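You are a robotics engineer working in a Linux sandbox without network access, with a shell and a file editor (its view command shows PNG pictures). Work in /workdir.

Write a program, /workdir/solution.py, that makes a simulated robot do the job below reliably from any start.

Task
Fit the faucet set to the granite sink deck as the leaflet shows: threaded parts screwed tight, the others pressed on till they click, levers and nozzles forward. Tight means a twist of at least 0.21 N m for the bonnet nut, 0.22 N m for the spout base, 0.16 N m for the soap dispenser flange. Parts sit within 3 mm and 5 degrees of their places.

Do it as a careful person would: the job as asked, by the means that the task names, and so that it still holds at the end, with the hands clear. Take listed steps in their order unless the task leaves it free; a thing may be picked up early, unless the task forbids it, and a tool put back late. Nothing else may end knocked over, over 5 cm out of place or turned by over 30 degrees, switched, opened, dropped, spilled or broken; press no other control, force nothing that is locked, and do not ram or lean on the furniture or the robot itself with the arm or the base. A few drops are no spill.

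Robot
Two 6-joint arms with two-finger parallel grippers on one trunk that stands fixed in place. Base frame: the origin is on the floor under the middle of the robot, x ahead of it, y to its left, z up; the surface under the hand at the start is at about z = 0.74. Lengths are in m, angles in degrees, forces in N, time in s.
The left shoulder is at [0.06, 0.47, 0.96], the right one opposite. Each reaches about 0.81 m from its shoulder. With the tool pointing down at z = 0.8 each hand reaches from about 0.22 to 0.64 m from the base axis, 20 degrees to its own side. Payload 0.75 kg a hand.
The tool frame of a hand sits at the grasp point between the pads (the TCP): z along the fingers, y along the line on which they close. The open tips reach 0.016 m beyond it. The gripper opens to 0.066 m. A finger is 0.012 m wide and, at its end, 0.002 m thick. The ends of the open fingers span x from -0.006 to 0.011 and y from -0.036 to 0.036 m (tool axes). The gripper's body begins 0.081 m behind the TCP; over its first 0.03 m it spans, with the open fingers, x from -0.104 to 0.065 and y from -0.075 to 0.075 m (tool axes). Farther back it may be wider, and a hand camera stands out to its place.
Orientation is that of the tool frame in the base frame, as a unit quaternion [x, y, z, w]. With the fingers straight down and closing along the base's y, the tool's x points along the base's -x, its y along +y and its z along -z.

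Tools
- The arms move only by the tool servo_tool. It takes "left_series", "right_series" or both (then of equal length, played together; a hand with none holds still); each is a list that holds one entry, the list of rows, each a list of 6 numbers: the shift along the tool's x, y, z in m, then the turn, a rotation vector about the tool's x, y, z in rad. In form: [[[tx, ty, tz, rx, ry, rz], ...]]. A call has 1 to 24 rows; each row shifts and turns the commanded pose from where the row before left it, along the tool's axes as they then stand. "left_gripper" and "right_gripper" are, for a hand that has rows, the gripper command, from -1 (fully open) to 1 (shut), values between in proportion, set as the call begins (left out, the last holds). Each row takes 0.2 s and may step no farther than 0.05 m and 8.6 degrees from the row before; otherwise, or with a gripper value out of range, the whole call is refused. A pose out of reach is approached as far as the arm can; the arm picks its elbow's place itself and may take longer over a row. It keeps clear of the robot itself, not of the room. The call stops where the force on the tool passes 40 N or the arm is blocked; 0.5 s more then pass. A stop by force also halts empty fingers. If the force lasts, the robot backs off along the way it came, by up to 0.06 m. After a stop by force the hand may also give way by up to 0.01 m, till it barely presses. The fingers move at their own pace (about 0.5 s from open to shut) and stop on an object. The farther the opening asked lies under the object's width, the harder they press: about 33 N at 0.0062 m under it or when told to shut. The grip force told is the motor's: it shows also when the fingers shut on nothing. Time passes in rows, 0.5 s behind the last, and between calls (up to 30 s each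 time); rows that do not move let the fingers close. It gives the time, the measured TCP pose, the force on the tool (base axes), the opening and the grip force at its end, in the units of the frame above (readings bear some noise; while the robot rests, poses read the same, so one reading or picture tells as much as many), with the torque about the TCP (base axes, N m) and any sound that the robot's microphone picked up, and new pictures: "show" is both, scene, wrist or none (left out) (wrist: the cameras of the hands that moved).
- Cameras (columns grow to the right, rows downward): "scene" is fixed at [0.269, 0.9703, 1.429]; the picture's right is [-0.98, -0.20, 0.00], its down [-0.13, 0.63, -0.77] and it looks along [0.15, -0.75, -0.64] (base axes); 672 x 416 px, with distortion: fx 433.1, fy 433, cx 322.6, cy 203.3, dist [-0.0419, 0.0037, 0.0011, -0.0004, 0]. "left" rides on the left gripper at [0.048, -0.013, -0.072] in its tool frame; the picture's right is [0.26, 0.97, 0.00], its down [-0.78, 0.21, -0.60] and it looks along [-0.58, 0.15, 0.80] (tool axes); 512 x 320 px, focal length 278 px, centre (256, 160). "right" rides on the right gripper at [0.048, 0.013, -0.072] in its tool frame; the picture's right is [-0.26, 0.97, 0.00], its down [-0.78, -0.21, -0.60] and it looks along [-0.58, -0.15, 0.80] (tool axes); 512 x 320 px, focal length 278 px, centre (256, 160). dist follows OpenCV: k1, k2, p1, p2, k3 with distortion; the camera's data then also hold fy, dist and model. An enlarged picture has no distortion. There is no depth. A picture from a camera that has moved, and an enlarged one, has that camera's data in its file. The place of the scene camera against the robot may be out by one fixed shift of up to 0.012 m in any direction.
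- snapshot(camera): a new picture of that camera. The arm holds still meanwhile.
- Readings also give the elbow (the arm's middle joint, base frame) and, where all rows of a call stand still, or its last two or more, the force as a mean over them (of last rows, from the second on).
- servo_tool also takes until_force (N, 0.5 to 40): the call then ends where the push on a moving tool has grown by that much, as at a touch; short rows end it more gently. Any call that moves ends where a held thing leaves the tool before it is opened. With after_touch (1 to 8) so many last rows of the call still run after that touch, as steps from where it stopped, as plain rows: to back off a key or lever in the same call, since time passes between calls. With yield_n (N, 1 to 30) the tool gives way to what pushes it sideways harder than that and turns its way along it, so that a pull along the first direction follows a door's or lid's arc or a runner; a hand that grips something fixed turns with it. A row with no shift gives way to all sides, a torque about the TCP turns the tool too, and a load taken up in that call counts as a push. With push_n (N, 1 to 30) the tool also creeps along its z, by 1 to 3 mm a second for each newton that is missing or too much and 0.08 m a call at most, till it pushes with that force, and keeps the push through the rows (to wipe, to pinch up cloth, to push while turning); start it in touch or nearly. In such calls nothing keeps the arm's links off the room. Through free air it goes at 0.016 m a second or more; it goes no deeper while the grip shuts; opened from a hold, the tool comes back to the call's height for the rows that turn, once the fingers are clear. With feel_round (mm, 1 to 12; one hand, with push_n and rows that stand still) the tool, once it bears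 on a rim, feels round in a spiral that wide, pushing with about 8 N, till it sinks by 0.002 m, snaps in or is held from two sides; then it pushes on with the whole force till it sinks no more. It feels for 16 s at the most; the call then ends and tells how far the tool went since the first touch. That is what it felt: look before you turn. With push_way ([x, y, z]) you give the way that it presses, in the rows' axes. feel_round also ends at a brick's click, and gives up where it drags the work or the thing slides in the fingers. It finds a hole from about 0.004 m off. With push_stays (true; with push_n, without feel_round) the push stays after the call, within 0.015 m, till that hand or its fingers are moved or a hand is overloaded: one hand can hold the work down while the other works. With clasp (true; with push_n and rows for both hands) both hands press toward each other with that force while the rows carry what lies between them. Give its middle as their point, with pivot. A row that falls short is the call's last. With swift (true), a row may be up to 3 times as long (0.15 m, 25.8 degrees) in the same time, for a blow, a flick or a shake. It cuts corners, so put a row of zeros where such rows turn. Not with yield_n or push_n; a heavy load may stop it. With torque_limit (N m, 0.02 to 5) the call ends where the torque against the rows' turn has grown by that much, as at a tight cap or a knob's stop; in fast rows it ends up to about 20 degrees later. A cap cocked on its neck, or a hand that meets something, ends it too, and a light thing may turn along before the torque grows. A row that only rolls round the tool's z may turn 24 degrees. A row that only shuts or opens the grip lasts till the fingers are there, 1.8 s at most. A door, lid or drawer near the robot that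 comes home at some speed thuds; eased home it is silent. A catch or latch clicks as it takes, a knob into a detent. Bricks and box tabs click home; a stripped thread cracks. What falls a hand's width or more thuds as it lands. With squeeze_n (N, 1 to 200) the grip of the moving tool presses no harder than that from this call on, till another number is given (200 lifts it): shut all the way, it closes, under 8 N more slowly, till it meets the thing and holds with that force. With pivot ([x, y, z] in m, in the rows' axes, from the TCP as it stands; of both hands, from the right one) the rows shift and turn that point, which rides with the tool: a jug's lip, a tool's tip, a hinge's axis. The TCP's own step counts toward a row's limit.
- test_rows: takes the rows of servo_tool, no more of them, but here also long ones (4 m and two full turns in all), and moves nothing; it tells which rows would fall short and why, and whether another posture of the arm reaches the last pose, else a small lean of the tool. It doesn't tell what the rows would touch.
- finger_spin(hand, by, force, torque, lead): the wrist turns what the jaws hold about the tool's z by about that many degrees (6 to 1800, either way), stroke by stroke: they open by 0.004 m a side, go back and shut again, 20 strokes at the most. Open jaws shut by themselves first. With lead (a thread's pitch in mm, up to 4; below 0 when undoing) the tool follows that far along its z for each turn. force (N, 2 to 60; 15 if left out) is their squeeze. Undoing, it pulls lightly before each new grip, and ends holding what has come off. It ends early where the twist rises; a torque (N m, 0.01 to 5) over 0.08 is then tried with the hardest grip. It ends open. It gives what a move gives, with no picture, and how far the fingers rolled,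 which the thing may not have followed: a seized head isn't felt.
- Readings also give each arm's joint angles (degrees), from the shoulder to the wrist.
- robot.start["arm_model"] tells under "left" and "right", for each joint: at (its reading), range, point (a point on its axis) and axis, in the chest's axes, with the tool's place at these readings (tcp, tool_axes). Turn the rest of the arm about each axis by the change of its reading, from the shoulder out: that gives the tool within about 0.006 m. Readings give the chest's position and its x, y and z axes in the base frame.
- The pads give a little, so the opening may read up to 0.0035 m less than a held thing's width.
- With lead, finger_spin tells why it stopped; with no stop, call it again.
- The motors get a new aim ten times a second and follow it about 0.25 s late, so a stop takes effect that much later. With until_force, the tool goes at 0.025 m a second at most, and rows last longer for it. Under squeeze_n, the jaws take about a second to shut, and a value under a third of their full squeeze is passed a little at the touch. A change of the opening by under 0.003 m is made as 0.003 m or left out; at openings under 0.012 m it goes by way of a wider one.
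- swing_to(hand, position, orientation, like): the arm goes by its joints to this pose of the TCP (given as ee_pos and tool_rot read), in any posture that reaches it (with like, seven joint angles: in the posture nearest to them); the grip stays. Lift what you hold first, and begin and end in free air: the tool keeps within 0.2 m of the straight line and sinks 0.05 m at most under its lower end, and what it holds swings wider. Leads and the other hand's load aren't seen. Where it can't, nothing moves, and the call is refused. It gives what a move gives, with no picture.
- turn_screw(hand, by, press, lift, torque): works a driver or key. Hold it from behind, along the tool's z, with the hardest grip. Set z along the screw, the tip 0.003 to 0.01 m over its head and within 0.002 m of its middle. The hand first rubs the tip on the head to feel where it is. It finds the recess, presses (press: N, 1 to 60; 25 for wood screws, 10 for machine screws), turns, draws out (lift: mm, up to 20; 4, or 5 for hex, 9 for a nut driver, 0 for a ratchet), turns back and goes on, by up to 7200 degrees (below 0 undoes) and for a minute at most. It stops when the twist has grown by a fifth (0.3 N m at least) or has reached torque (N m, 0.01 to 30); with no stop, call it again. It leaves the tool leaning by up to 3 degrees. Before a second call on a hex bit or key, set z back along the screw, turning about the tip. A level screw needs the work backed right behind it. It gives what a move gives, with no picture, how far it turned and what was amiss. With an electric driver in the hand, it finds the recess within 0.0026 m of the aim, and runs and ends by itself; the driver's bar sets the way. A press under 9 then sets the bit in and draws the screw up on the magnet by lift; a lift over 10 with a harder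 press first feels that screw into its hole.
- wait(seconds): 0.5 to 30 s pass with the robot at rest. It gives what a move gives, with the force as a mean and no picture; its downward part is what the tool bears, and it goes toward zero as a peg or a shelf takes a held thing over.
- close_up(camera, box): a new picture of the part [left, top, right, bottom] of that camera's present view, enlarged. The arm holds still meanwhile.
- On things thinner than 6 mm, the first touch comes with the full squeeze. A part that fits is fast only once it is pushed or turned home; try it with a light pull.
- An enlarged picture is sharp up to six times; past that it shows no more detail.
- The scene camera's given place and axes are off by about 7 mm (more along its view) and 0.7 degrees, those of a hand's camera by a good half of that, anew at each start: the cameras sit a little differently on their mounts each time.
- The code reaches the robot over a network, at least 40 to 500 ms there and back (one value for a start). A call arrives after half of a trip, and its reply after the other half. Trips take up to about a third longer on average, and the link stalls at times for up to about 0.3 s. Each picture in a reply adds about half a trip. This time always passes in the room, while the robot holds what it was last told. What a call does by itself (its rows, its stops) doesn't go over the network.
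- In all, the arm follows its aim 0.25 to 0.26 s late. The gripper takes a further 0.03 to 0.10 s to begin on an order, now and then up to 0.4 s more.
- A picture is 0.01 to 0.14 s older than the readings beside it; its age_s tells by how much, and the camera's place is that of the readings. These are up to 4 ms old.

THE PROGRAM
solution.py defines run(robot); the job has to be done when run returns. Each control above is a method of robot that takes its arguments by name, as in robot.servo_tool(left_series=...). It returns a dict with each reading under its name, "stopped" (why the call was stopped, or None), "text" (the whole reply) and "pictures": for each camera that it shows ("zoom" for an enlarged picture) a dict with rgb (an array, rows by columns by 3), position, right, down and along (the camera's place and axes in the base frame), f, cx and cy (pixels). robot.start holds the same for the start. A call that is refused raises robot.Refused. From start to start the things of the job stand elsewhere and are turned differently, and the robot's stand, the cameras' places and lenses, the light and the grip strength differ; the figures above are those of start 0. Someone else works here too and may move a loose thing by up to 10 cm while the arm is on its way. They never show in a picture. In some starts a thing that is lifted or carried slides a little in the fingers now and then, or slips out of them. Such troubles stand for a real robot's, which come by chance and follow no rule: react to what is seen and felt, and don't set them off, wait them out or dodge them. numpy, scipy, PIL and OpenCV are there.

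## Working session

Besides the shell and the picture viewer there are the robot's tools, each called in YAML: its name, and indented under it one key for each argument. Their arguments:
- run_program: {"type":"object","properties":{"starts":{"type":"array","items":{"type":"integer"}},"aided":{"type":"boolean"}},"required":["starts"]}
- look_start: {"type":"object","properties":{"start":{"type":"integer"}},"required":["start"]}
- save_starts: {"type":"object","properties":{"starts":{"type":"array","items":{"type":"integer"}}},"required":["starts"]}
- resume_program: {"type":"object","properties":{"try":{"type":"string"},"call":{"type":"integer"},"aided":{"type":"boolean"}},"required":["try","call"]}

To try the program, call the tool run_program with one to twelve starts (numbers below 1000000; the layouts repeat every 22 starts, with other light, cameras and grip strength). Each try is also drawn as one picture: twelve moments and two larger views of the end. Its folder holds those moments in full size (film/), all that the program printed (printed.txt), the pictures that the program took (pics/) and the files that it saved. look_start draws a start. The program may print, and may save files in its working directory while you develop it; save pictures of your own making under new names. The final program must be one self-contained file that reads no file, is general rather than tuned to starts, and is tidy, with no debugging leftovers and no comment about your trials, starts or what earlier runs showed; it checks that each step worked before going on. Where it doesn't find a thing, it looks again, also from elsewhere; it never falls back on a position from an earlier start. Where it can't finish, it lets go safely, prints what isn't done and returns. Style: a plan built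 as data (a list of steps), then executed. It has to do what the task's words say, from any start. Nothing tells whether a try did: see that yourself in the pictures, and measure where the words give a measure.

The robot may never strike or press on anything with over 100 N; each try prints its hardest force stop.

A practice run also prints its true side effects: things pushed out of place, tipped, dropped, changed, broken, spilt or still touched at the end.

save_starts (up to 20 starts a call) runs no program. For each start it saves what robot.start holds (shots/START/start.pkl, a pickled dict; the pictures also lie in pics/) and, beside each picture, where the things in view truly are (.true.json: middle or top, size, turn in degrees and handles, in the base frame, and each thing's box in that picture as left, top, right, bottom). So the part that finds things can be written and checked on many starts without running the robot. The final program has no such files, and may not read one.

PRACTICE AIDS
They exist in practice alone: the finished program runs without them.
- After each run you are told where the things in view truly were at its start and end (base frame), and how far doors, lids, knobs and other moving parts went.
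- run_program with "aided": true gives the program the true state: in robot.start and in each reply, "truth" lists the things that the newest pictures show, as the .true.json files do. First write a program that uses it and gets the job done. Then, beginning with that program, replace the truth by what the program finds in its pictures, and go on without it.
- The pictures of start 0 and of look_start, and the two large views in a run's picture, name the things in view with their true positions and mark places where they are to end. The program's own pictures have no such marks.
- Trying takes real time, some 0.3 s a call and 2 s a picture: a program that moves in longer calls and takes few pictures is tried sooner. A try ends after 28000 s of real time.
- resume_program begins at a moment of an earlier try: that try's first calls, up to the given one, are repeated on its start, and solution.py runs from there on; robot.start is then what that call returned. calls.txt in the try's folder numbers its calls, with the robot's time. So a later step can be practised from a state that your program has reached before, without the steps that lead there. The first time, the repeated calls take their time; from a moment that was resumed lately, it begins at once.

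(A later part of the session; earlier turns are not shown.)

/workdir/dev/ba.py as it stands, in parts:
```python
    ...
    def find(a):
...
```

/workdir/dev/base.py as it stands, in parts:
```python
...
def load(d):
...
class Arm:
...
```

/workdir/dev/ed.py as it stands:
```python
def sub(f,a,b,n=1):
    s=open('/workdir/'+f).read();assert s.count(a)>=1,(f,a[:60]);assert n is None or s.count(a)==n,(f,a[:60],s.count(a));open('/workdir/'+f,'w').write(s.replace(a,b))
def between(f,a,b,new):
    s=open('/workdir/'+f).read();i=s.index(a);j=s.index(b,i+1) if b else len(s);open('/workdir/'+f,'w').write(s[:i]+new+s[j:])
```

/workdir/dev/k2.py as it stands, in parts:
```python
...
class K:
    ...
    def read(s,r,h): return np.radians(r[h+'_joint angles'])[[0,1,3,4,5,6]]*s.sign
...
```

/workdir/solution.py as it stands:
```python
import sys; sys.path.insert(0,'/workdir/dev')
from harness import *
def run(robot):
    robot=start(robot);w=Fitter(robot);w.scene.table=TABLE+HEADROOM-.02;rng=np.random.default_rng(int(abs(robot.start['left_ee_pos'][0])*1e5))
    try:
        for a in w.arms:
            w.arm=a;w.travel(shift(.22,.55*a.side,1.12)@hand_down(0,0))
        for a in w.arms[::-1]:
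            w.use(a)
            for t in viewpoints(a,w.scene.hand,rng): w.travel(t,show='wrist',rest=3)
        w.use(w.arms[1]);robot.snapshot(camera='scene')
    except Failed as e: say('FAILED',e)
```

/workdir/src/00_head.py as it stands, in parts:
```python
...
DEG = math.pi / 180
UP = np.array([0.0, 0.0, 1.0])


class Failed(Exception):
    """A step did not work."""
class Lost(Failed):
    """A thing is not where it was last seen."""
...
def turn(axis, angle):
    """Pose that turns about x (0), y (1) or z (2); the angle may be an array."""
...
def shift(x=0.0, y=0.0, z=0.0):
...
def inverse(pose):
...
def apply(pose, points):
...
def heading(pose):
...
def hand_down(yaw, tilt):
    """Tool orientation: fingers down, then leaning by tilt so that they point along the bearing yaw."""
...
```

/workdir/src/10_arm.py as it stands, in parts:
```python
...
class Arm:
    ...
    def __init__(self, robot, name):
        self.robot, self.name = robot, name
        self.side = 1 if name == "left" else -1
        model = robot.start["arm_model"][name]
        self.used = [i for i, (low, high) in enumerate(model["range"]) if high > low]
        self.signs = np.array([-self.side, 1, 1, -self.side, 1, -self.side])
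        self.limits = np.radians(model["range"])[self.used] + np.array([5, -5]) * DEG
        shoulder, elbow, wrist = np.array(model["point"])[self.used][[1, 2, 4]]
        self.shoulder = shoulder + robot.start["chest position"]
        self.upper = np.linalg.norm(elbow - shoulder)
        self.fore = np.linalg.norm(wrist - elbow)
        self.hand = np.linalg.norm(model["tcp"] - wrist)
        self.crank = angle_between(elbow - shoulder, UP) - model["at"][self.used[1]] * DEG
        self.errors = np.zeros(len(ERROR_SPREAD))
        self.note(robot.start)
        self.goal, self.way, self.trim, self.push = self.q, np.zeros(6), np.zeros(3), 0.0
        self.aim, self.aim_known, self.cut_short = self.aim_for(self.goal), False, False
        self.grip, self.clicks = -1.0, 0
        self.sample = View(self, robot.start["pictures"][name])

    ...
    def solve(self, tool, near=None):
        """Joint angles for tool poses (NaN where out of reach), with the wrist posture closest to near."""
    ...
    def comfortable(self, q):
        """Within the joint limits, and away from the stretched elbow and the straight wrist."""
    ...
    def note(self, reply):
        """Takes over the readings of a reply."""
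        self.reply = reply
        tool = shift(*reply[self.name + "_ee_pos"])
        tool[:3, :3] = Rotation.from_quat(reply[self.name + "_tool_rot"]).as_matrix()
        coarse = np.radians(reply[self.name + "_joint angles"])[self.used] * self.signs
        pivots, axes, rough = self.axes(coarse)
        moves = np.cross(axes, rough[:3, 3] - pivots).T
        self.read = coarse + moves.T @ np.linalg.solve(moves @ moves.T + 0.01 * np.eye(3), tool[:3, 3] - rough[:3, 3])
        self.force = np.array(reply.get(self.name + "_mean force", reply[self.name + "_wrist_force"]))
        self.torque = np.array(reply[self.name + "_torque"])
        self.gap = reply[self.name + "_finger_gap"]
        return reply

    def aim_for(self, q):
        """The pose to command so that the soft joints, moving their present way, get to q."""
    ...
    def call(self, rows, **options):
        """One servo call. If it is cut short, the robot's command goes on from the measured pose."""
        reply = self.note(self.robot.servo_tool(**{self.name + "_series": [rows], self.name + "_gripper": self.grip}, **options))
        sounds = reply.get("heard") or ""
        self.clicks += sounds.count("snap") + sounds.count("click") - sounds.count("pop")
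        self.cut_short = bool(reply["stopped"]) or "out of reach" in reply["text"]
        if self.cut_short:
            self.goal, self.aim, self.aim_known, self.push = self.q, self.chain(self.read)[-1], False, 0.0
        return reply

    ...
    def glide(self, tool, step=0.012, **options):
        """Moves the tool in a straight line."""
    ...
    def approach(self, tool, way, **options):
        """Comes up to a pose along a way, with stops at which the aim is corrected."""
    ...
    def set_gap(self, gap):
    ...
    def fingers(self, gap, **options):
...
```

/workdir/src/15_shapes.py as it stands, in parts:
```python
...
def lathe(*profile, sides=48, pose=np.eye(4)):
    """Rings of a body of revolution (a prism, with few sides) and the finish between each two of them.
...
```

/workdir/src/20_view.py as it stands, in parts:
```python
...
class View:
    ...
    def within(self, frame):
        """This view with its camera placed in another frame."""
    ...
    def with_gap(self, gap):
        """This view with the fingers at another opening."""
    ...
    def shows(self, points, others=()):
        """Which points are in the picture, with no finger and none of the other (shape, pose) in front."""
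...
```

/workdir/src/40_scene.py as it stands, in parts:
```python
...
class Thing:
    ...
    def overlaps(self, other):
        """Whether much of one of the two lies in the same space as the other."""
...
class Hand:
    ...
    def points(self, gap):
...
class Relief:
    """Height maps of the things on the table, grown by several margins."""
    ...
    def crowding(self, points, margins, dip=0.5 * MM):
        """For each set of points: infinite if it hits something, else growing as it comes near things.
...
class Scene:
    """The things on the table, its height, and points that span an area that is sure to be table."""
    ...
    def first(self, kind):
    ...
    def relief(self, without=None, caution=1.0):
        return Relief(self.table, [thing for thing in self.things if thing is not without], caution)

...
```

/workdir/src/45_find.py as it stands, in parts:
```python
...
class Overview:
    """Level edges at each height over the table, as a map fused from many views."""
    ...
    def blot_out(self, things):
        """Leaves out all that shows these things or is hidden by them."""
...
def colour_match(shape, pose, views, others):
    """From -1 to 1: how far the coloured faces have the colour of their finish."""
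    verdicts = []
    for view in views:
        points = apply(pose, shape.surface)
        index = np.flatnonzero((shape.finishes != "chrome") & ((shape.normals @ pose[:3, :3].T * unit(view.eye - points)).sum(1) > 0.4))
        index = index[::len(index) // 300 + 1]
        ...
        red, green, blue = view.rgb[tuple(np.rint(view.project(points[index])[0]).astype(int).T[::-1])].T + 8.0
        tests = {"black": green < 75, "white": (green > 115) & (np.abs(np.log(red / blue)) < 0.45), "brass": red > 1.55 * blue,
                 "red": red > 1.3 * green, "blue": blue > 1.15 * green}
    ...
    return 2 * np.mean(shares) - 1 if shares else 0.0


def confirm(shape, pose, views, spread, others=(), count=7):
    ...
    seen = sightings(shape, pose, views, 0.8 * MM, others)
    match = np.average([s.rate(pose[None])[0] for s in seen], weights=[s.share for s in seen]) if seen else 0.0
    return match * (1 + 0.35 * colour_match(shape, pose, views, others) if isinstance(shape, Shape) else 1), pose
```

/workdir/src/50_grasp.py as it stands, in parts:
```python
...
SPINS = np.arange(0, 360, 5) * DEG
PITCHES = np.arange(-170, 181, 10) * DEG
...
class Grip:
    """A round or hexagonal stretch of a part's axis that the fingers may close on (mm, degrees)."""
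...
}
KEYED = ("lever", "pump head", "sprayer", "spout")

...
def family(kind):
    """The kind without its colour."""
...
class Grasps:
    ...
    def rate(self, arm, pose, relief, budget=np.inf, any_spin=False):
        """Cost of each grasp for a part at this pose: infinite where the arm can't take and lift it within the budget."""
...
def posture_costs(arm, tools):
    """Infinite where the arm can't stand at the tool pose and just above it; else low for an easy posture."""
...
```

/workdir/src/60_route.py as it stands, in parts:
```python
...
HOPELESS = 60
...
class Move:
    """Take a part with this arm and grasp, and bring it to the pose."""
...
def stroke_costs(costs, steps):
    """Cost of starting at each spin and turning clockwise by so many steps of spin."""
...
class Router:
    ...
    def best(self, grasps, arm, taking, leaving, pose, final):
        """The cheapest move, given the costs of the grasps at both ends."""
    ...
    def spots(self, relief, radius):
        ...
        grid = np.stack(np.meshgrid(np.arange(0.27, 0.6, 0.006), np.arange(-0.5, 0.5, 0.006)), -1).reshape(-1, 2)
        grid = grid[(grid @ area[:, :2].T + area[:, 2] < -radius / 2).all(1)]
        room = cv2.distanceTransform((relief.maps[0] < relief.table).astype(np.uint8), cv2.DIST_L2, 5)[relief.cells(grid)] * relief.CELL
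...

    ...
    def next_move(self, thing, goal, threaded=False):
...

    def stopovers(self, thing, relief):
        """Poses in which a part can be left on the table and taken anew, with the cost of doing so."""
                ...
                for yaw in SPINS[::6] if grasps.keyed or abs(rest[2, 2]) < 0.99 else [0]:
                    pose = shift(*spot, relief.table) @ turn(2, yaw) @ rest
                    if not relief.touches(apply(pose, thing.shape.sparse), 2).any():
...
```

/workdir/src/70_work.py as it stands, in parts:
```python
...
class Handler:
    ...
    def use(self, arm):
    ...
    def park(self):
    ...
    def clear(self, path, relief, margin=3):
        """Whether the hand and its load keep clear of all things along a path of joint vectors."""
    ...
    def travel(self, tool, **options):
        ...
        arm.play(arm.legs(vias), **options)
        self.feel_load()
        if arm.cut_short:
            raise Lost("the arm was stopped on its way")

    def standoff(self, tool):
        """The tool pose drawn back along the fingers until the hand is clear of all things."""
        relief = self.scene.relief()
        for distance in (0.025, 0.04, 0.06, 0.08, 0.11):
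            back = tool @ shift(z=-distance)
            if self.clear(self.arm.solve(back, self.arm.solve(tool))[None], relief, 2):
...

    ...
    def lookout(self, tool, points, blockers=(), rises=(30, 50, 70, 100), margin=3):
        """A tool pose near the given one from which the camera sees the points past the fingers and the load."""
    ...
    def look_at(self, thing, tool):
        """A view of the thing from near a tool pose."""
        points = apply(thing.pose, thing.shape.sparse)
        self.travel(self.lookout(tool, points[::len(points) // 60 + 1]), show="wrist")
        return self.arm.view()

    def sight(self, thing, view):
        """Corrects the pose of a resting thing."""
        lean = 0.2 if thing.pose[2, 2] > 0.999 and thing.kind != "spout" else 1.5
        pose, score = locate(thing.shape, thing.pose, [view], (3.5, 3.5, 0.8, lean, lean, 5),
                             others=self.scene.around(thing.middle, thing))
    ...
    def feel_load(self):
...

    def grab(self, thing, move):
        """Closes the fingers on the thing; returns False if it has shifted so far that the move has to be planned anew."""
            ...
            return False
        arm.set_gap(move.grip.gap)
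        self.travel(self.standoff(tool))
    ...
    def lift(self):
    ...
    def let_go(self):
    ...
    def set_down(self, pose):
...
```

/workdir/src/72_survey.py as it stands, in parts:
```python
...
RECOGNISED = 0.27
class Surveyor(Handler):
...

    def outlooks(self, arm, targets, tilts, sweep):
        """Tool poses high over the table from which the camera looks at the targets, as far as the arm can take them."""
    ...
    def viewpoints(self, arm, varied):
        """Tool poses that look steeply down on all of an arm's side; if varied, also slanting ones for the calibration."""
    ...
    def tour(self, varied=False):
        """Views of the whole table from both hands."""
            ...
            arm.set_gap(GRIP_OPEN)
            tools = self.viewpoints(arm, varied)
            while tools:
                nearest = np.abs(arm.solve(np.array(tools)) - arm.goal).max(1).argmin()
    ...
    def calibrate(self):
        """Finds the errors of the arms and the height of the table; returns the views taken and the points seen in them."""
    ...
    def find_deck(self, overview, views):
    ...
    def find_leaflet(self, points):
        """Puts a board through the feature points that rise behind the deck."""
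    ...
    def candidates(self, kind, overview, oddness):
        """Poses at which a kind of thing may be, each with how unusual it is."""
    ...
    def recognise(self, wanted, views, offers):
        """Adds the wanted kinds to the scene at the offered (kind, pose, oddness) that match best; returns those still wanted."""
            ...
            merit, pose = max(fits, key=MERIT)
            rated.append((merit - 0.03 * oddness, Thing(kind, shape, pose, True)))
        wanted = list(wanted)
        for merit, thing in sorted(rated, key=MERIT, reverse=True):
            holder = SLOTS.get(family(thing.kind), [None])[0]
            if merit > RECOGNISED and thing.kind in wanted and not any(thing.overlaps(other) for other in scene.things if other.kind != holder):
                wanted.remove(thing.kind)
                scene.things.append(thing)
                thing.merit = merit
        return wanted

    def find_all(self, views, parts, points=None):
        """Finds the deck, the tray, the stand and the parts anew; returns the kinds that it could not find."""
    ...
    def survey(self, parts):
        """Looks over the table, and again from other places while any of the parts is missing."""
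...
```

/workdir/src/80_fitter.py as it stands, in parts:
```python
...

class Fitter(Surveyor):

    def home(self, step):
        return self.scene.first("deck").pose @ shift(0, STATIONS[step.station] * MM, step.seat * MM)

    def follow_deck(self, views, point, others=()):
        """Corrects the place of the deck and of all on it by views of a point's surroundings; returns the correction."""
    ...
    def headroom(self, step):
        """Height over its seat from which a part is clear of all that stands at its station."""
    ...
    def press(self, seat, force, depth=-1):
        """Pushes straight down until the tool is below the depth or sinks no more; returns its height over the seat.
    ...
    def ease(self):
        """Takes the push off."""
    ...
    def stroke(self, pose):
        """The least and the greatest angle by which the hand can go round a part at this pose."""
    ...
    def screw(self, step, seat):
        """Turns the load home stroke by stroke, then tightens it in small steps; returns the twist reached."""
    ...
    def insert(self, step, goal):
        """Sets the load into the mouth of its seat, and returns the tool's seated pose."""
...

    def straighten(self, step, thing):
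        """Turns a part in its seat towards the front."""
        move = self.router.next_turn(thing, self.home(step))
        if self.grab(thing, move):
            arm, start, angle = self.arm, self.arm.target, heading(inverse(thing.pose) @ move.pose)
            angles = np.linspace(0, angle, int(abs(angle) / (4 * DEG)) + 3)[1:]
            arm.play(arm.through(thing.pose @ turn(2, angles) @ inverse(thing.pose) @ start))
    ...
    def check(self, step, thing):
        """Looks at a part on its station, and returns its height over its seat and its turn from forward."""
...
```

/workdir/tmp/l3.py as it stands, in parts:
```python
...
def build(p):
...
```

View /workdir/start0/pics/000_scene.png

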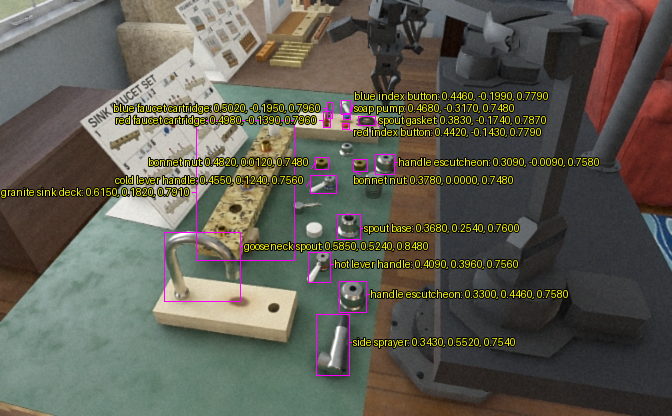

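```bash
cd /workdir && grep -l -i "top" runs/02*/solution.py; cat runs/026_start1/solution.py | head -60; ls tmp/*.py | tr '\n' ' '; cat tmp/p3.py | head -50
```

```text
import sys; sys.path.insert(0,'/workdir/dev')
from harness import *
def run(robot):
    resumed(robot,1);robot=start(robot);w=restore(robot,Fitter,'022_start1/snap_6.pkl');sc=w.scene
    try:
        a=w.arm;step=PLAN[7]
        th=[t for t in sc.things if t.kind=='escutcheon' and not t.loose][0];th.loose=True
        g=w.router.grasps(th);rel=sc.relief(*[t for t in sc.things if not t.loose and t.kind!='deck'],th)
        m=w.router.best(g,a,g.rate(a,th.pose,rel),g.rate(a,w.home(step),rel,any_spin=True),w.home(step),True)
        tool=th.pose@m.grasp;a.set_gap(m.grip.gap);w.travel(shift(z=.05)@tool);a.descend(tool)
        w.load,w.hold,w.grip=th,inverse(m.grasp),m.grip;a.fingers(0);a.glide(shift(z=.075)@tool,step=.006,show='wrist');w.measure_hold()
        goal=w.line_up(step,m.pose);seat=w.enter(step,goal@inverse(w.hold))
        for f in (5,15,21,26):
            say('press',f,w.press(seat,f)*1e3);a.view();say(truth(w,'escutcheon'))
        w.ease();t0=a.target
        for k in range(1,5):
            a.glide(shift(z=.003*k)@t0,step=.003,show='wrist');say(truth(w,'escutcheon'))
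    except Failed as e: say('FAILED',e)
    finally: flush()
tmp/a.py tmp/cal0.py tmp/cal10.py tmp/d0.py tmp/d1.py tmp/d2.py tmp/d3.py tmp/d4.py tmp/d5.py tmp/d6.py tmp/d7.py tmp/ext.py tmp/fit.py tmp/fit1.py tmp/fr.py tmp/g2.py tmp/h.py tmp/j1.py tmp/j2.py tmp/j3.py tmp/j4.py tmp/j5.py tmp/j6.py tmp/j7.py tmp/j8.py tmp/j9.py tmp/jj.py tmp/l1.py tmp/l2.py tmp/l3.py tmp/l4.py tmp/l5.py tmp/l6.py tmp/p1.py tmp/p2.py tmp/p3.py tmp/p4.py tmp/prof.py tmp/prof2.py tmp/prof3.py tmp/prof4.py tmp/prof5.py tmp/prof6.py tmp/prof7.py tmp/r1.py tmp/s1.py tmp/sheet.py tmp/sheet10.py tmp/sv0.py tmp/sv1.py tmp/sv2.py tmp/sv3.py tmp/t.py tmp/tg.py tmp/tr.py tmp/v1.py import sys;sys.path.insert(0,'dev')
from harness import *
class R: pass
r=R();r.start=pickle.load(open('shots/1/start.pkl','rb'));w=Fitter(r);sc=w.scene
order=list(range(20))
if len(sys.argv)>1: order=[*range(16),18,16,17,19]
print(' '*22+' '.join(f'{PLAN[i].part[-6:]:>9}' for i in order[6:]))
for n in range(20):
    D=[t for f in glob.glob(f'shots/{n}/pics/*.true.json') for t in (lambda j:j if isinstance(j,list) else j['things'])(json.load(open(f))) if 'deck' in t['name']][0]
    P=shift(*D['centre'][:2],.808)@turn(2,(D['yaw']-90)*DEG);sc.things=[];sc.table=.74;sc.add('deck',P)
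    for k,y in STATIONS.items(): sc.add(k,P@shift(0,y*MM))
    yy,ss=np.meshgrid(np.arange(-.22,.22,.01),np.arange(0,.3,.01));sc.clutter=np.c_[P[0,3]+.11+.5*ss.ravel(),P[1,3]+yy.ravel(),.74+.87*ss.ravel()]
    row=[]
    for i in order:
        s=PLAN[i];th=sc.add(s.part,w.home(s))
        if i>=6:
            g=w.router.grasps(th);rel=sc.relief(th);C=[g.rate(a,th.pose,rel,any_spin=not g.keyed) for a in w.arms]
            row.append('/'.join(f'{min(c.min(),9.9):.1f}'+(str(np.unravel_index(c.argmin(),c.shape)[0]) if len(g.grips)>2 else ' ') if np.isfinite(c.min()) else ' -  ' for c in C))
    print(f'{n:2d} {D["centre"][0]:.2f} {D["centre"][1]:5.2f} {D["yaw"]:4.0f}    ',' '.join(row),flush=True)
```

```bash
cd /workdir && for r in 023 024 025 027 028 029 030; do echo "== $r"; cat runs/${r}_start1/solution.py | tail -n +3 | cut -c1-220; done | head -110; cat runs/030_start1/printed.txt | tail -40 | cut -c1-200
```

```text
== 023
def run(robot):
    resumed(robot,1);robot=start(robot);w=restore(robot,Fitter,'018_start1/snap_carts.pkl');sc=w.scene
    try:
        a=w.arm
        for step in (PLAN[2],PLAN[1]):
            th=sc.first(step.part);say('CART',step.part,fmt(th.pose[:3,3]))
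            g=w.router.grasps(th);c=g.rate(a,th.pose,sc.relief(*[t for t in sc.things if not t.loose and t.kind!='deck']));i=np.unravel_index(c.argmin(),c.shape);grip=g.grips[i[0]];grasp=g.poses[i]
            tool=th.pose@grasp;a.set_gap(grip.gap);w.travel(shift(z=.05)@tool);a.descend(tool);a.fingers(0)
            if step is PLAN[2]:
                for f in (20,27,32,36,40):
                    say('press',f,w.press(tool,f)*1e3)
                    if a.cut_short: break
                if not a.cut_short: w.ease()
            say('PULL',truth(w,'cartridge'))
            t0=a.target
            for k in range(1,12):
                a.glide(shift(z=.003*k)@t0,step=.003)
                if a.cut_short: break
            a.view();say('TRUTH',truth(w,'cartridge'))
            for f in (20,27,33):
                say('press',f,w.press(tool,f)*1e3)
                if a.cut_short: break
            if not a.cut_short: w.ease()
            a.fingers(grip.gap);a.glide(shift(z=.05)@a.target);a.view();say('TRUTH',truth(w,'cartridge'))
    except Failed as e: say('FAILED',e)
    finally: flush()
== 024
def tip_press(w,P,gap,name,forces=(15,22,28,33)):
    a=w.arm;b=math.atan2(*(P-a.shoulder)[1::-1])
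    tool=shift(*P)@hand_down(b,20*DEG)@shift(-.003,0,-.0165);a.set_gap(gap);w.travel(shift(z=.05)@tool);a.descend(shift(z=.006)@tool)
    for f in forces:
        say('press',f,w.press(tool,f)*1e3);wide(a.view());say(truth(w,name),truth(w,'deck'))
        if a.cut_short: break
    if not a.cut_short: w.ease()
    a.glide(shift(z=.05)@a.target);a.view();say('TRUTH',truth(w,name))
def run(robot):
    resumed(robot,1);robot=start(robot);w=restore(robot,Fitter,'022_start1/snap_6.pkl');sc=w.scene
    try:
        a=w.arm;step=PLAN[6];home=w.home(step)
        tip_press(w,home[:3,3]+[0,0,.036],.02,'escutcheon')
        th=[t for t in sc.things if t.kind=='escutcheon' and not t.loose][0]
        g=w.router.grasps(th);c=g.rate(a,th.pose,sc.relief(*[t for t in sc.things if not t.loose and t.kind!='deck']));i=np.unravel_index(c.argmin(),c.shape);grip=g.grips[i[0]];grasp=g.poses[i]
        tool=th.pose@grasp;a.set_gap(grip.gap);w.travel(shift(z=.05)@tool);a.descend(tool);a.fingers(0)
        t0=a.target
        for k in range(1,5):
            a.glide(shift(z=.003*k)@t0,step=.003,show='wrist');say(truth(w,'escutcheon')[0])
        for f in (5,15,21,26,30):
            say('press',f,w.press(tool,f)*1e3);wide(a.view());say(truth(w,'escutcheon')[0],truth(w,'deck'))
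            if a.cut_short: break
        w.ease();wide(a.view());say(truth(w,'escutcheon')[0],truth(w,'deck'))
    except Failed as e: say('FAILED',e)
    finally: flush()
== 025
def tip_press(w,P,gap,name,forces=(15,22,28,33)):
    a=w.arm;b=math.atan2(*(P-a.shoulder)[1::-1])
    T=shift(*P)@hand_down(b,np.arange(10,50,5)*DEG)@shift(-.003,0,-.0165);tool=T[posture_costs(a,T).argmin()];a.set_gap(gap);w.travel(shift(z=.05)@tool);a.descend(shift(z=.006)@tool)
    for f in forces:
        say('press',f,w.press(tool,f)*1e3);wide(a.view());say(truth(w,name),truth(w,'deck'))
        if a.cut_short: break
    if not a.cut_short: w.ease()
    a.glide(shift(z=.05)@a.target);a.view();say('TRUTH',truth(w,name))
def run(robot):
    resumed(robot,1);robot=start(robot);w=restore(robot,Fitter,'022_start1/snap_6.pkl');sc=w.scene
    try:
        a=w.arm;step=PLAN[6];home=w.home(step)
        tip_press(w,home[:3,3]+[0,0,.036],.02,'escutcheon')
        th=[t for t in sc.things if t.kind=='escutcheon' and not t.loose][0]
        g=w.router.grasps(th);c=g.rate(a,th.pose,sc.relief(*[t for t in sc.things if not t.loose and t.kind!='deck']));i=np.unravel_index(c.argmin(),c.shape);grip=g.grips[i[0]];grasp=g.poses[i]
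        tool=th.pose@grasp;a.set_gap(grip.gap);w.travel(shift(z=.05)@tool);a.descend(tool);a.fingers(0)
        t0=a.target
        for k in range(1,5):
            a.glide(shift(z=.003*k)@t0,step=.003,show='wrist');say(truth(w,'escutcheon')[0])
        for f in (5,15,21,26,30):
            say('press',f,w.press(tool,f)*1e3);wide(a.view());say(truth(w,'escutcheon')[0],truth(w,'deck'))
            if a.cut_short: break
        w.ease();wide(a.view());say(truth(w,'escutcheon')[0],truth(w,'deck'))
    except Failed as e: say('FAILED',e)
    finally: flush()
== 027
def run(robot):
    resumed(robot,1);robot=start(robot);w=restore(robot,Fitter,'022_start1/snap_10.pkl');sc=w.scene
    try:
        for step in PLAN[11:20]: do(w,step)
    except Failed as e: say('FAILED',e)
    finally: flush()
== 028
def run(robot):
    resumed(robot,1);robot=start(robot);w=restore(robot,Fitter,'027_start1/snap_17.pkl');sc=w.scene
    try:
        for step in PLAN[18:20]: do(w,step)
    except Failed as e: say('FAILED',e)
    finally: flush()
== 029
def run(robot):
    resumed(robot,1);robot=start(robot);w=restore(robot,Fitter,'027_start1/snap_17.pkl');sc=w.scene
    try:
        for step in PLAN[18:20]: do(w,step)
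    except Failed as e: say('FAILED',e)
    finally: flush()
== 030
def run(robot):
    resumed(robot,1);robot=start(robot);w=restore(robot,Fitter,'029_start1/snap_18.pkl');sc=w.scene
    try:
        for step in PLAN[19:20]: do(w,step)
    except Failed as e: say('FAILED',e)
    finally: flush()
```

```bash
cd /workdir && cp -r src tmp/src_before_job && rm src/25_tmp.py && cat > tmp/e1.py <<'EOF'
import sys;sys.path.insert(0,'dev')
from ed import *
sub('src/00_head.py','UP = np.array([0.0, 0.0, 1.0])\n','UP = np.array([0.0, 0.0, 1.0])\nTABLE = 0.74\n')
sub('src/10_arm.py','''        self.errors = np.zeros(len(ERROR_SPREAD))
        self.note(robot.start)''','''        self.errors, self.clicks = np.zeros(len(ERROR_SPREAD)), 0
        self.note(robot.start)''')
sub('src/10_arm.py','''        self.grip, self.clicks = -1.0, 0
''','''        self.grip = -1.0
''')
sub('src/10_arm.py','''        sounds = reply.get("heard") or ""
        self.clicks += sounds.count("snap") + sounds.count("click") - sounds.count("pop")
''','')
sub('src/10_arm.py','''        self.gap = reply[self.name + "_finger_gap"]
''','''        self.gap = reply[self.name + "_finger_gap"]
        sounds = reply.get("heard") or ""
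        self.clicks += sounds.count("snap") + sounds.count("click") - sounds.count("pop")
''')
sub('src/45_find.py','weights=[s.share for s in seen])','weights=[s.share / s.grain ** 2 for s in seen])')
sub('src/45_find.py','green < 75','green < 95')
sub('src/60_route.py','area[:, 2] < -radius / 2)','area[:, 2] < -radius)')
sub('src/40_scene.py','''        return Relief(self.table, [thing for thing in self.things if thing is not without], caution)''',
'''        table = min(self.table, apply(without.pose, without.shape.surface)[:, 2].min()) if without else self.table
        return Relief(table, [thing for thing in self.things if thing is not without], caution)''')
sub('src/72_survey.py','''                thing.merit = merit
''','')
EOF
python3 tmp/e1.py; OMP_NUM_THREADS=1 python3 - <<'EOF'
import sys;sys.path.insert(0,'dev')
from harness import *
sc=Scene()
for n in (0,2,5,6,9,11,13,17):
    table,T=pickle.load(open(f'runs/031_start{n}/things.pkl','rb'))
    print(n,round(table*1e3,1),' '.join(f'{k[:6]} {(apply(p,sc.shapes[k].surface)[:,2].min()-table)*1e3:.1f}' for k,p,l in T if l and family(k) not in SLOTS and k!='leaflet'))
EOF
```

```text
0 742.1 tray 0.8 stand -0.3 cap -0.1 nut 0.0 nut 0.1 cold l -0.2 hot le -0.3 pump 1.4 holder 1.1 flange 0.6 pump h -0.5 escutc -0.6 spout  -0.1 escutc 0.1 spraye -1.3 cover -0.8
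2 741.3 stand 0.5 tray -0.4 nut -0.2 cap 1.3 nut -0.7 holder -0.8 cold l -0.3 hot le 0.8 pump h -0.6 escutc 0.4 spout  0.3 escutc 0.3 flange -0.8 spraye -0.7 cover -0.4 pump -0.6
5 743.2 stand -2.1 tray 1.9 cap 0.5 cold l 0.3 hot le -0.4 holder 0.9 nut -2.5 nut -0.2 pump 0.7 flange 1.5 pump h 0.6 escutc -1.1 escutc 0.0 spraye -2.8 spout  -1.7 cover 1.0
6 739.2 tray -0.5 stand -0.1 cap 0.6 nut -0.3 nut 0.3 hot le 0.1 cold l -0.0 holder -0.4 pump -0.1 pump h -0.1 spout  0.1 escutc 0.4 flange 0.0 escutc -0.6 spraye -0.1 cover -1.0
9 741.6 tray 1.3 stand -2.2 cap 0.9 nut -0.4 holder 0.2 nut -1.1 cold l -0.5 hot le -1.3 spout  -0.3 escutc -0.6 flange 0.3 pump h -0.7 escutc -1.4 spraye -1.4 pump 1.6 cover 0.8
11 739.1 tray -0.4 stand -1.2 cap -0.0 nut -0.1 holder -0.0 cold l -0.0 pump -0.3 hot le -0.4 nut -0.4 escutc 0.1 spout  -0.4 escutc -0.8 flange 0.3 pump h -1.3 cover -0.2 spraye -1.4
13 737.6 stand -0.8 tray 2.2 cap -0.4 nut 0.5 nut 1.0 hot le 0.9 cold l 0.1 flange 2.0 escutc 1.0 holder 1.3 spout  0.4 pump h -0.1 escutc 1.8 spraye 0.3 cover 1.2 pump 2.0
17 743.3 tray -0.3 stand -0.1 cap 1.2 nut -0.5 nut -1.6 pump -0.9 holder -1.2 cold l -0.9 hot le -0.7 pump h -1.3 escutc 1.2 escutc -1.0 flange -1.1 spout  -1.4 spraye -20.2 cover -1.1
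```

```bash
cd /workdir && cat > tmp/e1.py <<'EOF'
import sys;sys.path.insert(0,'dev')
from ed import *
sub('src/40_scene.py','''        table = min(self.table, apply(without.pose, without.shape.surface)[:, 2].min()) if without else self.table
        return Relief(table, [thing''','''        bottom = apply(without.pose, without.shape.surface)[:, 2].min() if without else self.table
        return Relief(np.clip(bottom, self.table - 1.5 * MM, self.table), [thing''')
sub('src/60_route.py','pose = shift(*spot, relief.table) @','pose = shift(*spot, self.scene.table) @')
sub('src/60_route.py','''    def stopovers(self, thing, relief):''','''    def regrasp(self, thing, threaded):
        """The move that takes hold of a part where it is."""
        grasps, relief, moves = self.grasps(thing), self.scene.relief(thing), []
        for arm in self.arms:
            costs = grasps.rate(arm, thing.pose, relief)
            if threaded:
                costs += stroke_costs(grasps.rate(arm, thing.pose, relief, any_spin=True), 6)
            moves.append(self.best(grasps, arm, costs, 0 * np.isfinite(costs), thing.pose, True))
        if min(moves).cost > HOPELESS:
            raise Failed(f"there is no way to take hold of the {thing.kind}")
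        return min(moves)

    def push_on(self, thing):
        """The move that sets the fingertips on a part's top, as upright as can be."""
        inner, outer, height = TOPS[family(thing.kind)]
        grip, relief, moves = Grip(height, height, 0, inner + outer - 2), self.scene.relief(thing), []
        grasps = (turn(2, SPINS)[:, None] @ shift(z=height * MM) @ hand_down(0, PITCHES[np.abs(PITCHES) < 50 * DEG])).reshape(-1, 4, 4)
        grasps = grasps @ shift(-3 * MM, 0, -16.5 * MM)
        tools = thing.pose @ grasps
        shared = relief.crowding(apply(tools, self.scene.hand.points(grip.gap)), self.scene.hand.margins) + 30 * (1 + grasps[:, 2, 2])
        for arm in self.arms:
            costs = shared + posture_costs(arm, tools)
            moves.append(Move(costs.min(), arm, grip, grasps[costs.argmin()], thing.pose, True))
        if min(moves).cost > HOPELESS:
            raise Failed(f"there is no way to press on the {thing.kind}")
        return min(moves)

    def aside(self, arm, thing, hold):
        """A pose on the table at which an arm can leave the part that it holds, else the one where it took it."""
        relief, hand, options = self.scene.relief(thing), self.scene.hand, [(HOPELESS, thing.pose)]
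        for pose, detour in self.stopovers(thing, relief):
            poses = pose @ turn(2, [0] if self.grasps(thing).keyed else SPINS[::3])
            tools = shift(z=2.5 * MM) @ poses @ inverse(hold)
            costs = detour + posture_costs(arm, tools) + relief.crowding(apply(tools, hand.points(arm.gap + 0.012)), hand.margins)
            options.append((costs.min(), poses[costs.argmin()]))
        return min(options, key=MERIT)[1]

    def stopovers(self, thing, relief):''')
sub('src/50_grasp.py','''KEYED = (''','''# The top faces that the fingertips can press on: inner and outer radius, and height (mm).
TOPS = {"lever": (4.5, 12, 32), "button": (0, 10, 18.5), "cap": (0, 16, 16), "cover": (0, 16, 57.5), "holder": (11.7, 15.4, 40),
        "pump head": (0, 10, 22)}
KEYED = (''')
between('src/70_work.py','    def grab(self, thing, move):','        arm.set_gap(move.grip.gap)','''    def aim_at(self, thing, move):
        """Looks at a thing from near the grasp; returns False if it has shifted so far that the move has to be planned anew."""
        self.use(move.arm)
        planned = thing.pose @ move.grasp
        self.sight(thing, self.look_at(thing, planned))
        return np.linalg.norm((thing.pose @ move.grasp - planned)[:3, 3]) < 5 * MM

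    def grab(self, thing, move):
        arm, tool = self.arm, thing.pose @ move.grasp
''')
sub('src/70_work.py','''        self.feel_load()
        return True
''','''        self.feel_load()
''')
sub('src/70_work.py','''        points = apply(thing.pose, thing.shape.sparse)
        self.travel(self.lookout''','''        points = apply(thing.pose, thing.shape.sparse)
        self.arm.set_gap(GRIP_OPEN)
        self.travel(self.lookout''')
sub('src/70_work.py','(3.5, 3.5, 0.8, lean, lean, 5)','(3.5, 3.5, 1.2, lean, lean, 5)')
sub('src/72_survey.py','''            tools = self.viewpoints(arm, varied)
''','''            relief = self.scene.relief()
            tools = [tool for tool in self.viewpoints(arm, varied) if self.clear(arm.solve(tool)[None], relief)]
''')
sub('src/80_fitter.py','''        if self.grab(thing, move):
            arm, start, angle = self.arm, self.arm.target, heading(inverse(thing.pose) @ move.pose)
''','''        if self.aim_at(thing, move):
            self.grab(thing, move)
            arm, start, angle = self.arm, self.arm.target, heading(inverse(thing.pose) @ move.pose)
''')
sub('src/80_fitter.py','''    def straighten(self, step, thing):''','''    def fasten(self, step, seat):
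        """Screws or presses the load home and lets go of it; returns whether it was felt or heard to get fast."""
        if step.twist:
            fast = self.screw(step, seat) > step.twist
        else:
            clicks = self.arm.clicks
            self.press(seat, step.push, (step.release + 2 if step.release else -12) * MM)
            self.ease()
            fast = self.arm.clicks > clicks or not step.clicks
        self.let_go()
        return fast

    def fasten_again(self, step, thing):
        """Presses on the top of a part that is not home yet, or else takes hold of it anew."""
        if family(step.part) not in TOPS:
            move = self.router.regrasp(thing, bool(step.twist))
            self.aim_at(thing, move)
            self.grab(thing, move)
            return self.fasten(step, shift(z=(self.home(step) - thing.pose)[2, 3]) @ self.arm.target)
        move = self.router.push_on(thing)
        self.aim_at(thing, move)
        arm, tool = self.arm, thing.pose @ move.grasp
        arm.set_gap(move.grip.gap)
        self.travel(shift(z=0.03) @ tool)
        arm.approach(shift(z=2 * MM) @ tool, -UP)
        self.press(shift(z=(self.home(step) - thing.pose)[2, 3]) @ tool, step.push, -6 * MM)
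        self.ease()
        arm.glide(shift(z=0.03) @ tool)
        return True

    def straighten(self, step, thing):''')
EOF
python3 tmp/e1.py
cat > src/90_job.py <<'EOF'
# ---------------------------------------------------------------- the job

ATTEMPTS = 6
HEIGHT_TOLERANCE = 3 * MM
TURN_TOLERANCE = 3 * DEG


class Job(Fitter):
    """Works through a plan, and starts a step over when it goes wrong."""

    def __init__(self, robot, plan):
        super().__init__(robot)
        self.troubles = (Failed, robot.Refused)
        self.to_do = list(plan)

    def fetch(self, step, thing):
        """Gets a part into a hand that can fit it, and returns the part's goal."""
        for _ in range(8):
            move = self.router.next_move(thing, shift(z=step.release * MM) @ self.home(step), bool(step.twist))
            if self.aim_at(thing, move):
                self.grab(thing, move)
                self.lift()
                if move.final:
                    return shift(z=-step.release * MM) @ move.pose
                self.set_down(move.pose)
        raise Failed(f"the {step.part} can't be brought to its station")

    def finish(self, step, thing, fast):
        """Checks a part on its station, and presses or turns it until it sits right."""
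        presses = 0
        for _ in range(14):
            height, turned = self.check(step, thing)
            if abs(turned) > TURN_TOLERANCE:
                self.straighten(step, thing)
            elif fast and height < HEIGHT_TOLERANCE + presses * MM:
                return
            elif presses < 3:
                fast, presses = self.fasten_again(step, thing), presses + 1
            else:
                break
        raise Failed(f"the {step.part} does not sit right")

    def fit(self, step):
        home = self.home(step)
        things = [thing for thing in self.scene.things if thing.kind == step.part and thing.loose]
        if not things:
            raise Lost(f"the {step.part} can't be found")
        thing, fast = min(things, key=lambda thing: np.linalg.norm((thing.pose - home)[:3, 3])), False
        if np.linalg.norm((thing.pose - home)[:2, 3]) > 4 * MM or thing.pose[2, 2] < math.cos(5 * DEG):
            fast = self.fasten(step, self.insert(step, self.fetch(step, thing)))
        self.finish(step, thing, fast)
        home = self.home(step)
        thing.pose, thing.loose = home @ turn(2, heading(inverse(home) @ thing.pose)), False

    def free_hand(self):
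        """Takes the hand away from the work, and leaves on the table what it holds."""
        arm = self.arm
        arm.push = 0
        if self.load:
            self.set_down(self.router.aside(arm, self.load, self.hold))
        else:
            arm.fingers(max(arm.gap, (1 - arm.grip) / 2 * GRIP_OPEN))
            arm.glide(self.standoff(arm.target), step=0.008)

    def carry_out(self):
        """Fits the parts one by one; those that it could not fit stay in to_do."""
        failures, surveyed = 0, False
        while self.to_do and failures < ATTEMPTS:
            step = self.to_do[0]
            try:
                if failures:
                    self.free_hand()
                if not surveyed:
                    self.survey(self.to_do)
                surveyed = True
                self.fit(step)
                print(f"{step.part} fitted at the {step.station}")
                self.to_do, failures = self.to_do[1:], 0
            except self.troubles as trouble:
                print(f"{step.part}: {trouble}")
                failures, surveyed = failures + 1, False

    def withdraw(self):
        """Lets go of everything and parks the arm."""
        for action in [self.free_hand] * bool(self.to_do) + [self.park]:
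            try:
                action()
            except self.troubles as trouble:
                print(trouble)


def run(robot):
    job = Job(robot, PLAN)
    job.carry_out()
    job.withdraw()
    print("Not done: " + ", ".join(step.part for step in job.to_do) if job.to_do else "All parts are fitted.")
EOF
sed -n '/def candidates/,$p' src/72_survey.py | head -5
```

```text
    def candidates(self, kind, overview, oddness):
        """Poses at which a kind of thing may be, each with how unusual it is."""
        shape, found = self.scene.shapes[kind], []
        if kind in ("tray", "stand"):
            return [(pose, 0) for pose in overview.search(shape, turned(shape, np.eye(4), math.pi), 3)]
```

```bash
cd /workdir && cat > tmp/e1.py <<'EOF'
import sys;sys.path.insert(0,'dev')
from ed import *
between('src/72_survey.py','    def find_all(self','',"""    def on_station(self, step):
        \"\"\"Offers of the poses in which a part may have been left on its station.\"\"\"
        yaws = SPINS[::3] if family(step.part) in KEYED else SPINS[:12:3] if step.part == "nut" else [0]
        return [(step.part, self.home(step) @ shift(z=rise * MM) @ turn(2, yaw), 2)
                for rise in np.arange(0, step.entry - step.seat + 4, 4) for yaw in yaws]

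    def find_all(self, views, steps, points=None):
        \"\"\"Finds the deck, the tray, the stand and the parts for the steps anew; returns the kinds that it could not find.\"\"\"
        scene, overview, parts = self.scene, Overview(views, self.scene.table), [step.part for step in steps]
        earlier = [(thing.kind, thing.pose, 0) for thing in scene.things if thing.loose and thing.kind in parts]
        scene.things = [thing for thing in scene.things if not thing.loose or thing.kind == "leaflet"]
        self.find_deck(overview, views)
        if points is not None:
            self.find_leaflet(points)
        self.recognise(["tray", "stand"], views, [(kind, *offer) for kind in ("tray", "stand") for offer in self.candidates(kind, overview, 0)])
        overview.blot_out([thing for thing in scene.things if thing.shape.radius > 0.1])
        parts = self.recognise(parts, views, [offer for offer in earlier if offer[0] != steps[0].part])
        for oddness in (1,) if earlier else (0, 1):
            offers = [(kind, *offer) for kind in sorted(set(parts)) for offer in self.candidates(kind, overview, oddness)]
            offers += [offer for offer in earlier + self.on_station(steps[0]) if offer[0] in parts] if earlier else []
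            parts = self.recognise(parts, views, offers)
        return parts

    def survey(self, steps):
        \"\"\"Looks over the table, and again from other places while a part for the steps is missing.\"\"\"
        scene = self.scene
        views, points = (self.tour(), None) if scene.things else self.calibrate()
        for _ in range(2):
            if not self.find_all(views, steps, points):
                break
            views, points = views + self.tour(), None
        else:
            self.find_all(views, steps)
        if scene.area is None:
            scene.area = np.vstack([apply(thing.pose, thing.shape.sparse)[:, :2] for thing in scene.things if thing.kind != "sprayer"])
""")
sub('src/72_survey.py','''            holder = SLOTS.get(family(thing.kind), [None])[0]
            if merit > RECOGNISED and thing.kind in wanted and not any(thing.overlaps(other) for other in scene.things if other.kind != holder):
''','''            holder, mounted = SLOTS.get(family(thing.kind), [None])[0], oddness > 1
            rivals = [other for other in scene.things if other.kind != holder and (other.loose or not mounted)]
            if merit > RECOGNISED and thing.kind in wanted and not any(map(thing.overlaps, rivals)):
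''')
sub('src/72_survey.py','rated.append((merit - 0.03 * oddness, Thing(kind, shape, pose, True)))','rated.append((merit - 0.03 * oddness, oddness, Thing(kind, shape, pose, True)))')
sub('src/72_survey.py','for merit, thing in sorted(rated','for merit, oddness, thing in sorted(rated')
sub('src/80_fitter.py','''    def home(self, step):
        return self.scene.first("deck").pose @ shift(0, STATIONS[step.station] * MM, step.seat * MM)

''','')
sub('src/80_fitter.py','class Fitter(Surveyor):\n','class Fitter(Surveyor):\n    """Sets parts into their seats, fastens them and checks them."""\n')
sub('src/72_survey.py','''    def outlooks(self''','''    def home(self, step):
        return self.scene.first("deck").pose @ shift(0, STATIONS[step.station] * MM, step.seat * MM)

    def outlooks(self''')
EOF
python3 tmp/e1.py
cat > dev/build.py <<'EOF'
"""python3 dev/build.py -> writes the clean solution.py"""
import glob
open('/workdir/solution.py','w').write('\n\n'.join(open(f).read() for f in sorted(glob.glob('/workdir/src/*.py'))))
EOF
cat > dev/sim.py <<'EOF'
"""offline kinematic robot for checking routes: python3 dev/sim.py START..."""
import sys;sys.path.insert(0,'/workdir/dev')
import lib
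from lib import *
def fmt(x,k=1000,n=0): return '['+' '.join(f'{v*k:.{n}f}' for v in np.ravel(x))+']'
class Rb:
    class Refused(Exception): pass
    def __init__(s,start): s.start=start
N=dict(calls=0,rows=0,pics=0)
def play(self,path,rest=2,show='none',**o):
    if len(path): self.goal=path[-1]
    assert not np.isnan(path).any()
    self.read=self.goal;N['calls']+=1;N['rows']+=len(path)+rest;N['pics']+=show!='none';self.cut_short=False;self.aim_known=True
    bad=~((np.array(path)>self.limits[:,0]-5*DEG)&(np.array(path)<self.limits[:,1]+5*DEG)).all()
    if bad: print('   LIMITS',np.degrees(path[-1]))
Arm.play=play
Arm.swing=lambda s,q:play(s,[q])
Arm.view=lambda s:None
def fingers(s,gap,**o):
    s.set_gap(gap);s.gap=gap if gap>0.001 and gap!=.05 else W.pending
Arm.fingers=fingers
_sg=Arm.set_gap
def sg(s,g):
    _sg(s,g)
    if not W.load and g>0 and g!=.05: s.gap=g
Arm.set_gap=sg
class Sim(Job):
    def survey(s,steps):
        if s.failed: raise SystemExit
        s.failed=True
    def sight(s,t,v): pass
    def measure_hold(s): pass
    def grab(s,thing,move):
        s.pending=move.grip.width*MM;s.log.append(f'{move.arm.name[0]}{move.cost:.0f}'+('' if move.final else '>'));s.tilts=(thing.pose@move.grasp)[2,2];super().grab(thing,move)
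    def line_up(self,step,goal):
        arm, mouth = self.arm, shift(z=self.headroom(step)) @ goal
        rim = apply(mouth, lathe((14, -8), (14, 0), (7, 0), sides=12)[0].reshape(-1, 3))
        t=self.lookout(mouth @ inverse(self.hold), rim, rises=(20, 35, 50, 65), margin=1);self.travel(t)
        v=arm.sample.with_gap(arm.gap);vis=v.within(v.tool@inverse(t)).shows(rim,[(self.load.shape,t@self.hold)]).mean()
        if vis<.5: self.log.append(f'(vis{vis:.1f})')
        # straight glide to the mouth must be free
        rel=self.scene.relief(self.load,.33);top=shift(z=.018)@mouth@inverse(self.hold)
        if not self.clear(np.linspace(arm.goal,arm.solve(top,arm.goal),8),rel,1): self.log.append('(GLIDE)')
        for h in np.linspace(self.headroom(step)+.018,step.release*MM,12):
            T=shift(z=h)@goal@inverse(self.hold);arm.glide(T)
            if not arm.comfortable(arm.goal): self.log.append('(UNCOMF)');break
        return goal
    def enter(s,step,seat): return seat
    def fasten(s,step,seat):
        s.arm.glide(shift(z=step.release*MM)@seat)
        if step.twist:
            lo,hi=s.stroke(shift(z=2*MM)@seat@s.hold);s.log.append(f'(str{(hi-lo)/DEG:.0f})')
        th=s.load;s.let_go();th.pose=shift(z=-step.release*MM)@th.pose
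        if family(step.part) in TOPS:
            try: m=s.router.push_on(th);s.log.append(f'(top{math.degrees(math.acos(-m.grasp[2,2])):.0f})')
            except Failed: s.log.append('(NOTOP)')
        return True
    def check(s,step,thing):
        s.look_at(thing,s.arm.target)
        return 0,heading(inverse(s.home(step))@thing.pose) if family(step.part) in KEYED else 0
    def fit(s,step):
        s.log=[];t=time.time()
        try: super().fit(step)
        finally: print(f'{step.part}: {" ".join(s.log)} {time.time()-t:.0f}s',end='; ',flush=True)
lib.print=lambda *a:None if 'fitted' in a[0] else print('\n  !!',*a)
if __name__=='__main__':
  for d in sys.argv[1:]:
    n=int(d.split('start')[-1])%22;f=glob.glob(f'/workdir/runs/{d}/things.pkl')[0]
    class W: load=None
    W=Sim(Rb(pickle.load(open(f'/workdir/shots/{n if n<20 else 0}/start.pkl','rb'))),PLAN);W.failed=False
    table,T=pickle.load(open(f,'rb'));W.scene.table=table
    for k,p,l in T: W.scene.add(k,p,l)
    W.scene.area=np.vstack([apply(t.pose,t.shape.sparse)[:,:2] for t in W.scene.things if t.kind!='sprayer'])
    for W.arm in W.arms: W.park()
    print('\n==',d);t=time.time()
    try: W.carry_out()
    except SystemExit: pass
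    print('\n',N,round(time.time()-t));N.update(calls=0,rows=0,pics=0)
EOF
(OMP_NUM_THREADS=1 timeout 550 python3 dev/sim.py 031_start0 031_start2 031_start5 031_start6 > tmp/simA.txt 2>&1 &  OMP_NUM_THREADS=1 timeout 550 python3 dev/sim.py 031_start9 031_start11 031_start13 031_start17 > tmp/simB.txt 2>&1; wait); cat tmp/simA.txt tmp/simB.txt
```

```text
== 031_start0
gasket: l2 1s; blue cartridge: r3> l0 2s; red cartridge: r4> l1 1s; spout base: l1 (str85) 1s; nut: l1 (str120) 1s; nut: l2 (str85) 1s; escutcheon: l1 1s; escutcheon: l2 1s; cold lever: l0 (top10) 2s; hot lever: l2 (top40) 2s; blue button: r4> l1 (top20) 2s; red button:  1s; 
  !! red button: there is no way to bring the red button

 {'calls': 287, 'rows': 1652, 'pics': 39} 14

== 031_start2
gasket: r2 1s; blue cartridge: r1 1s; red cartridge: r3> l0 2s; spout base: l1 (str100) 1s; nut: r1 (str85) 1s; nut: l1 (str120) 1s; escutcheon: r1 1s; escutcheon: l1 1s; cold lever: r2 (top30) 2s; hot lever: l1 (top10) 2s; blue button: r1 (top30) 1s; red button: r4> l0 (top20) 2s; cap:  1s; 
  !! cap: there is no way to bring the cap

 {'calls': 300, 'rows': 1804, 'pics': 40} 14

== 031_start5
gasket: r2 1s; blue cartridge: r1 1s; red cartridge: r2 1s; spout base: l1 1s; 
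  !! spout base: no free way

 {'calls': 82, 'rows': 500, 'pics': 11} 4

== 031_start6
gasket: r2 1s; 
  !! gasket: no free way

 {'calls': 15, 'rows': 130, 'pics': 2} 1

== 031_start9
gasket: r7> l4 2s; blue cartridge: r2 1s; red cartridge: r4> l1 1s; spout base: l1 (str95) 1s; nut: r5 (str35) 1s; nut: l1 (str120) 1s; escutcheon: l2 1s; escutcheon: l1 1s; cold lever: l1 (top40) 2s; hot lever: l1 (top20) 2s; blue button:  0s; 
  !! blue button: there is no way to bring the blue button

 {'calls': 252, 'rows': 1462, 'pics': 34} 13

== 031_start11
gasket: r7> l3 3s; blue cartridge: r3> l0 2s; red cartridge: r3> l0 2s; spout base: l1 (str120) 1s; nut: l1 (str120) 1s; nut: l2 (str120) 1s; escutcheon: l1 1s; escutcheon: l1 1s; cold lever: l0 (top0) 2s; hot lever: l1 (top0) 2s; blue button:  1s; 
  !! blue button: there is no way to bring the blue button

 {'calls': 263, 'rows': 1505, 'pics': 36} 15

== 031_start13
gasket: r7> l4 2s; blue cartridge: r4> l1 1s; red cartridge: r3> l0 2s; spout base: l1 (str95) 1s; nut: r5> r5> r5> r5> r5> r5> r5> r5> 4s; 
  !! nut: the nut can't be brought to its station

 {'calls': 220, 'rows': 1283, 'pics': 34} 10

== 031_start17
gasket: r2 1s; blue cartridge: r1 1s; red cartridge: r3> l0 2s; spout base: l1 1s; 
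  !! spout base: no free way

 {'calls': 93, 'rows': 551, 'pics': 13} 5
```

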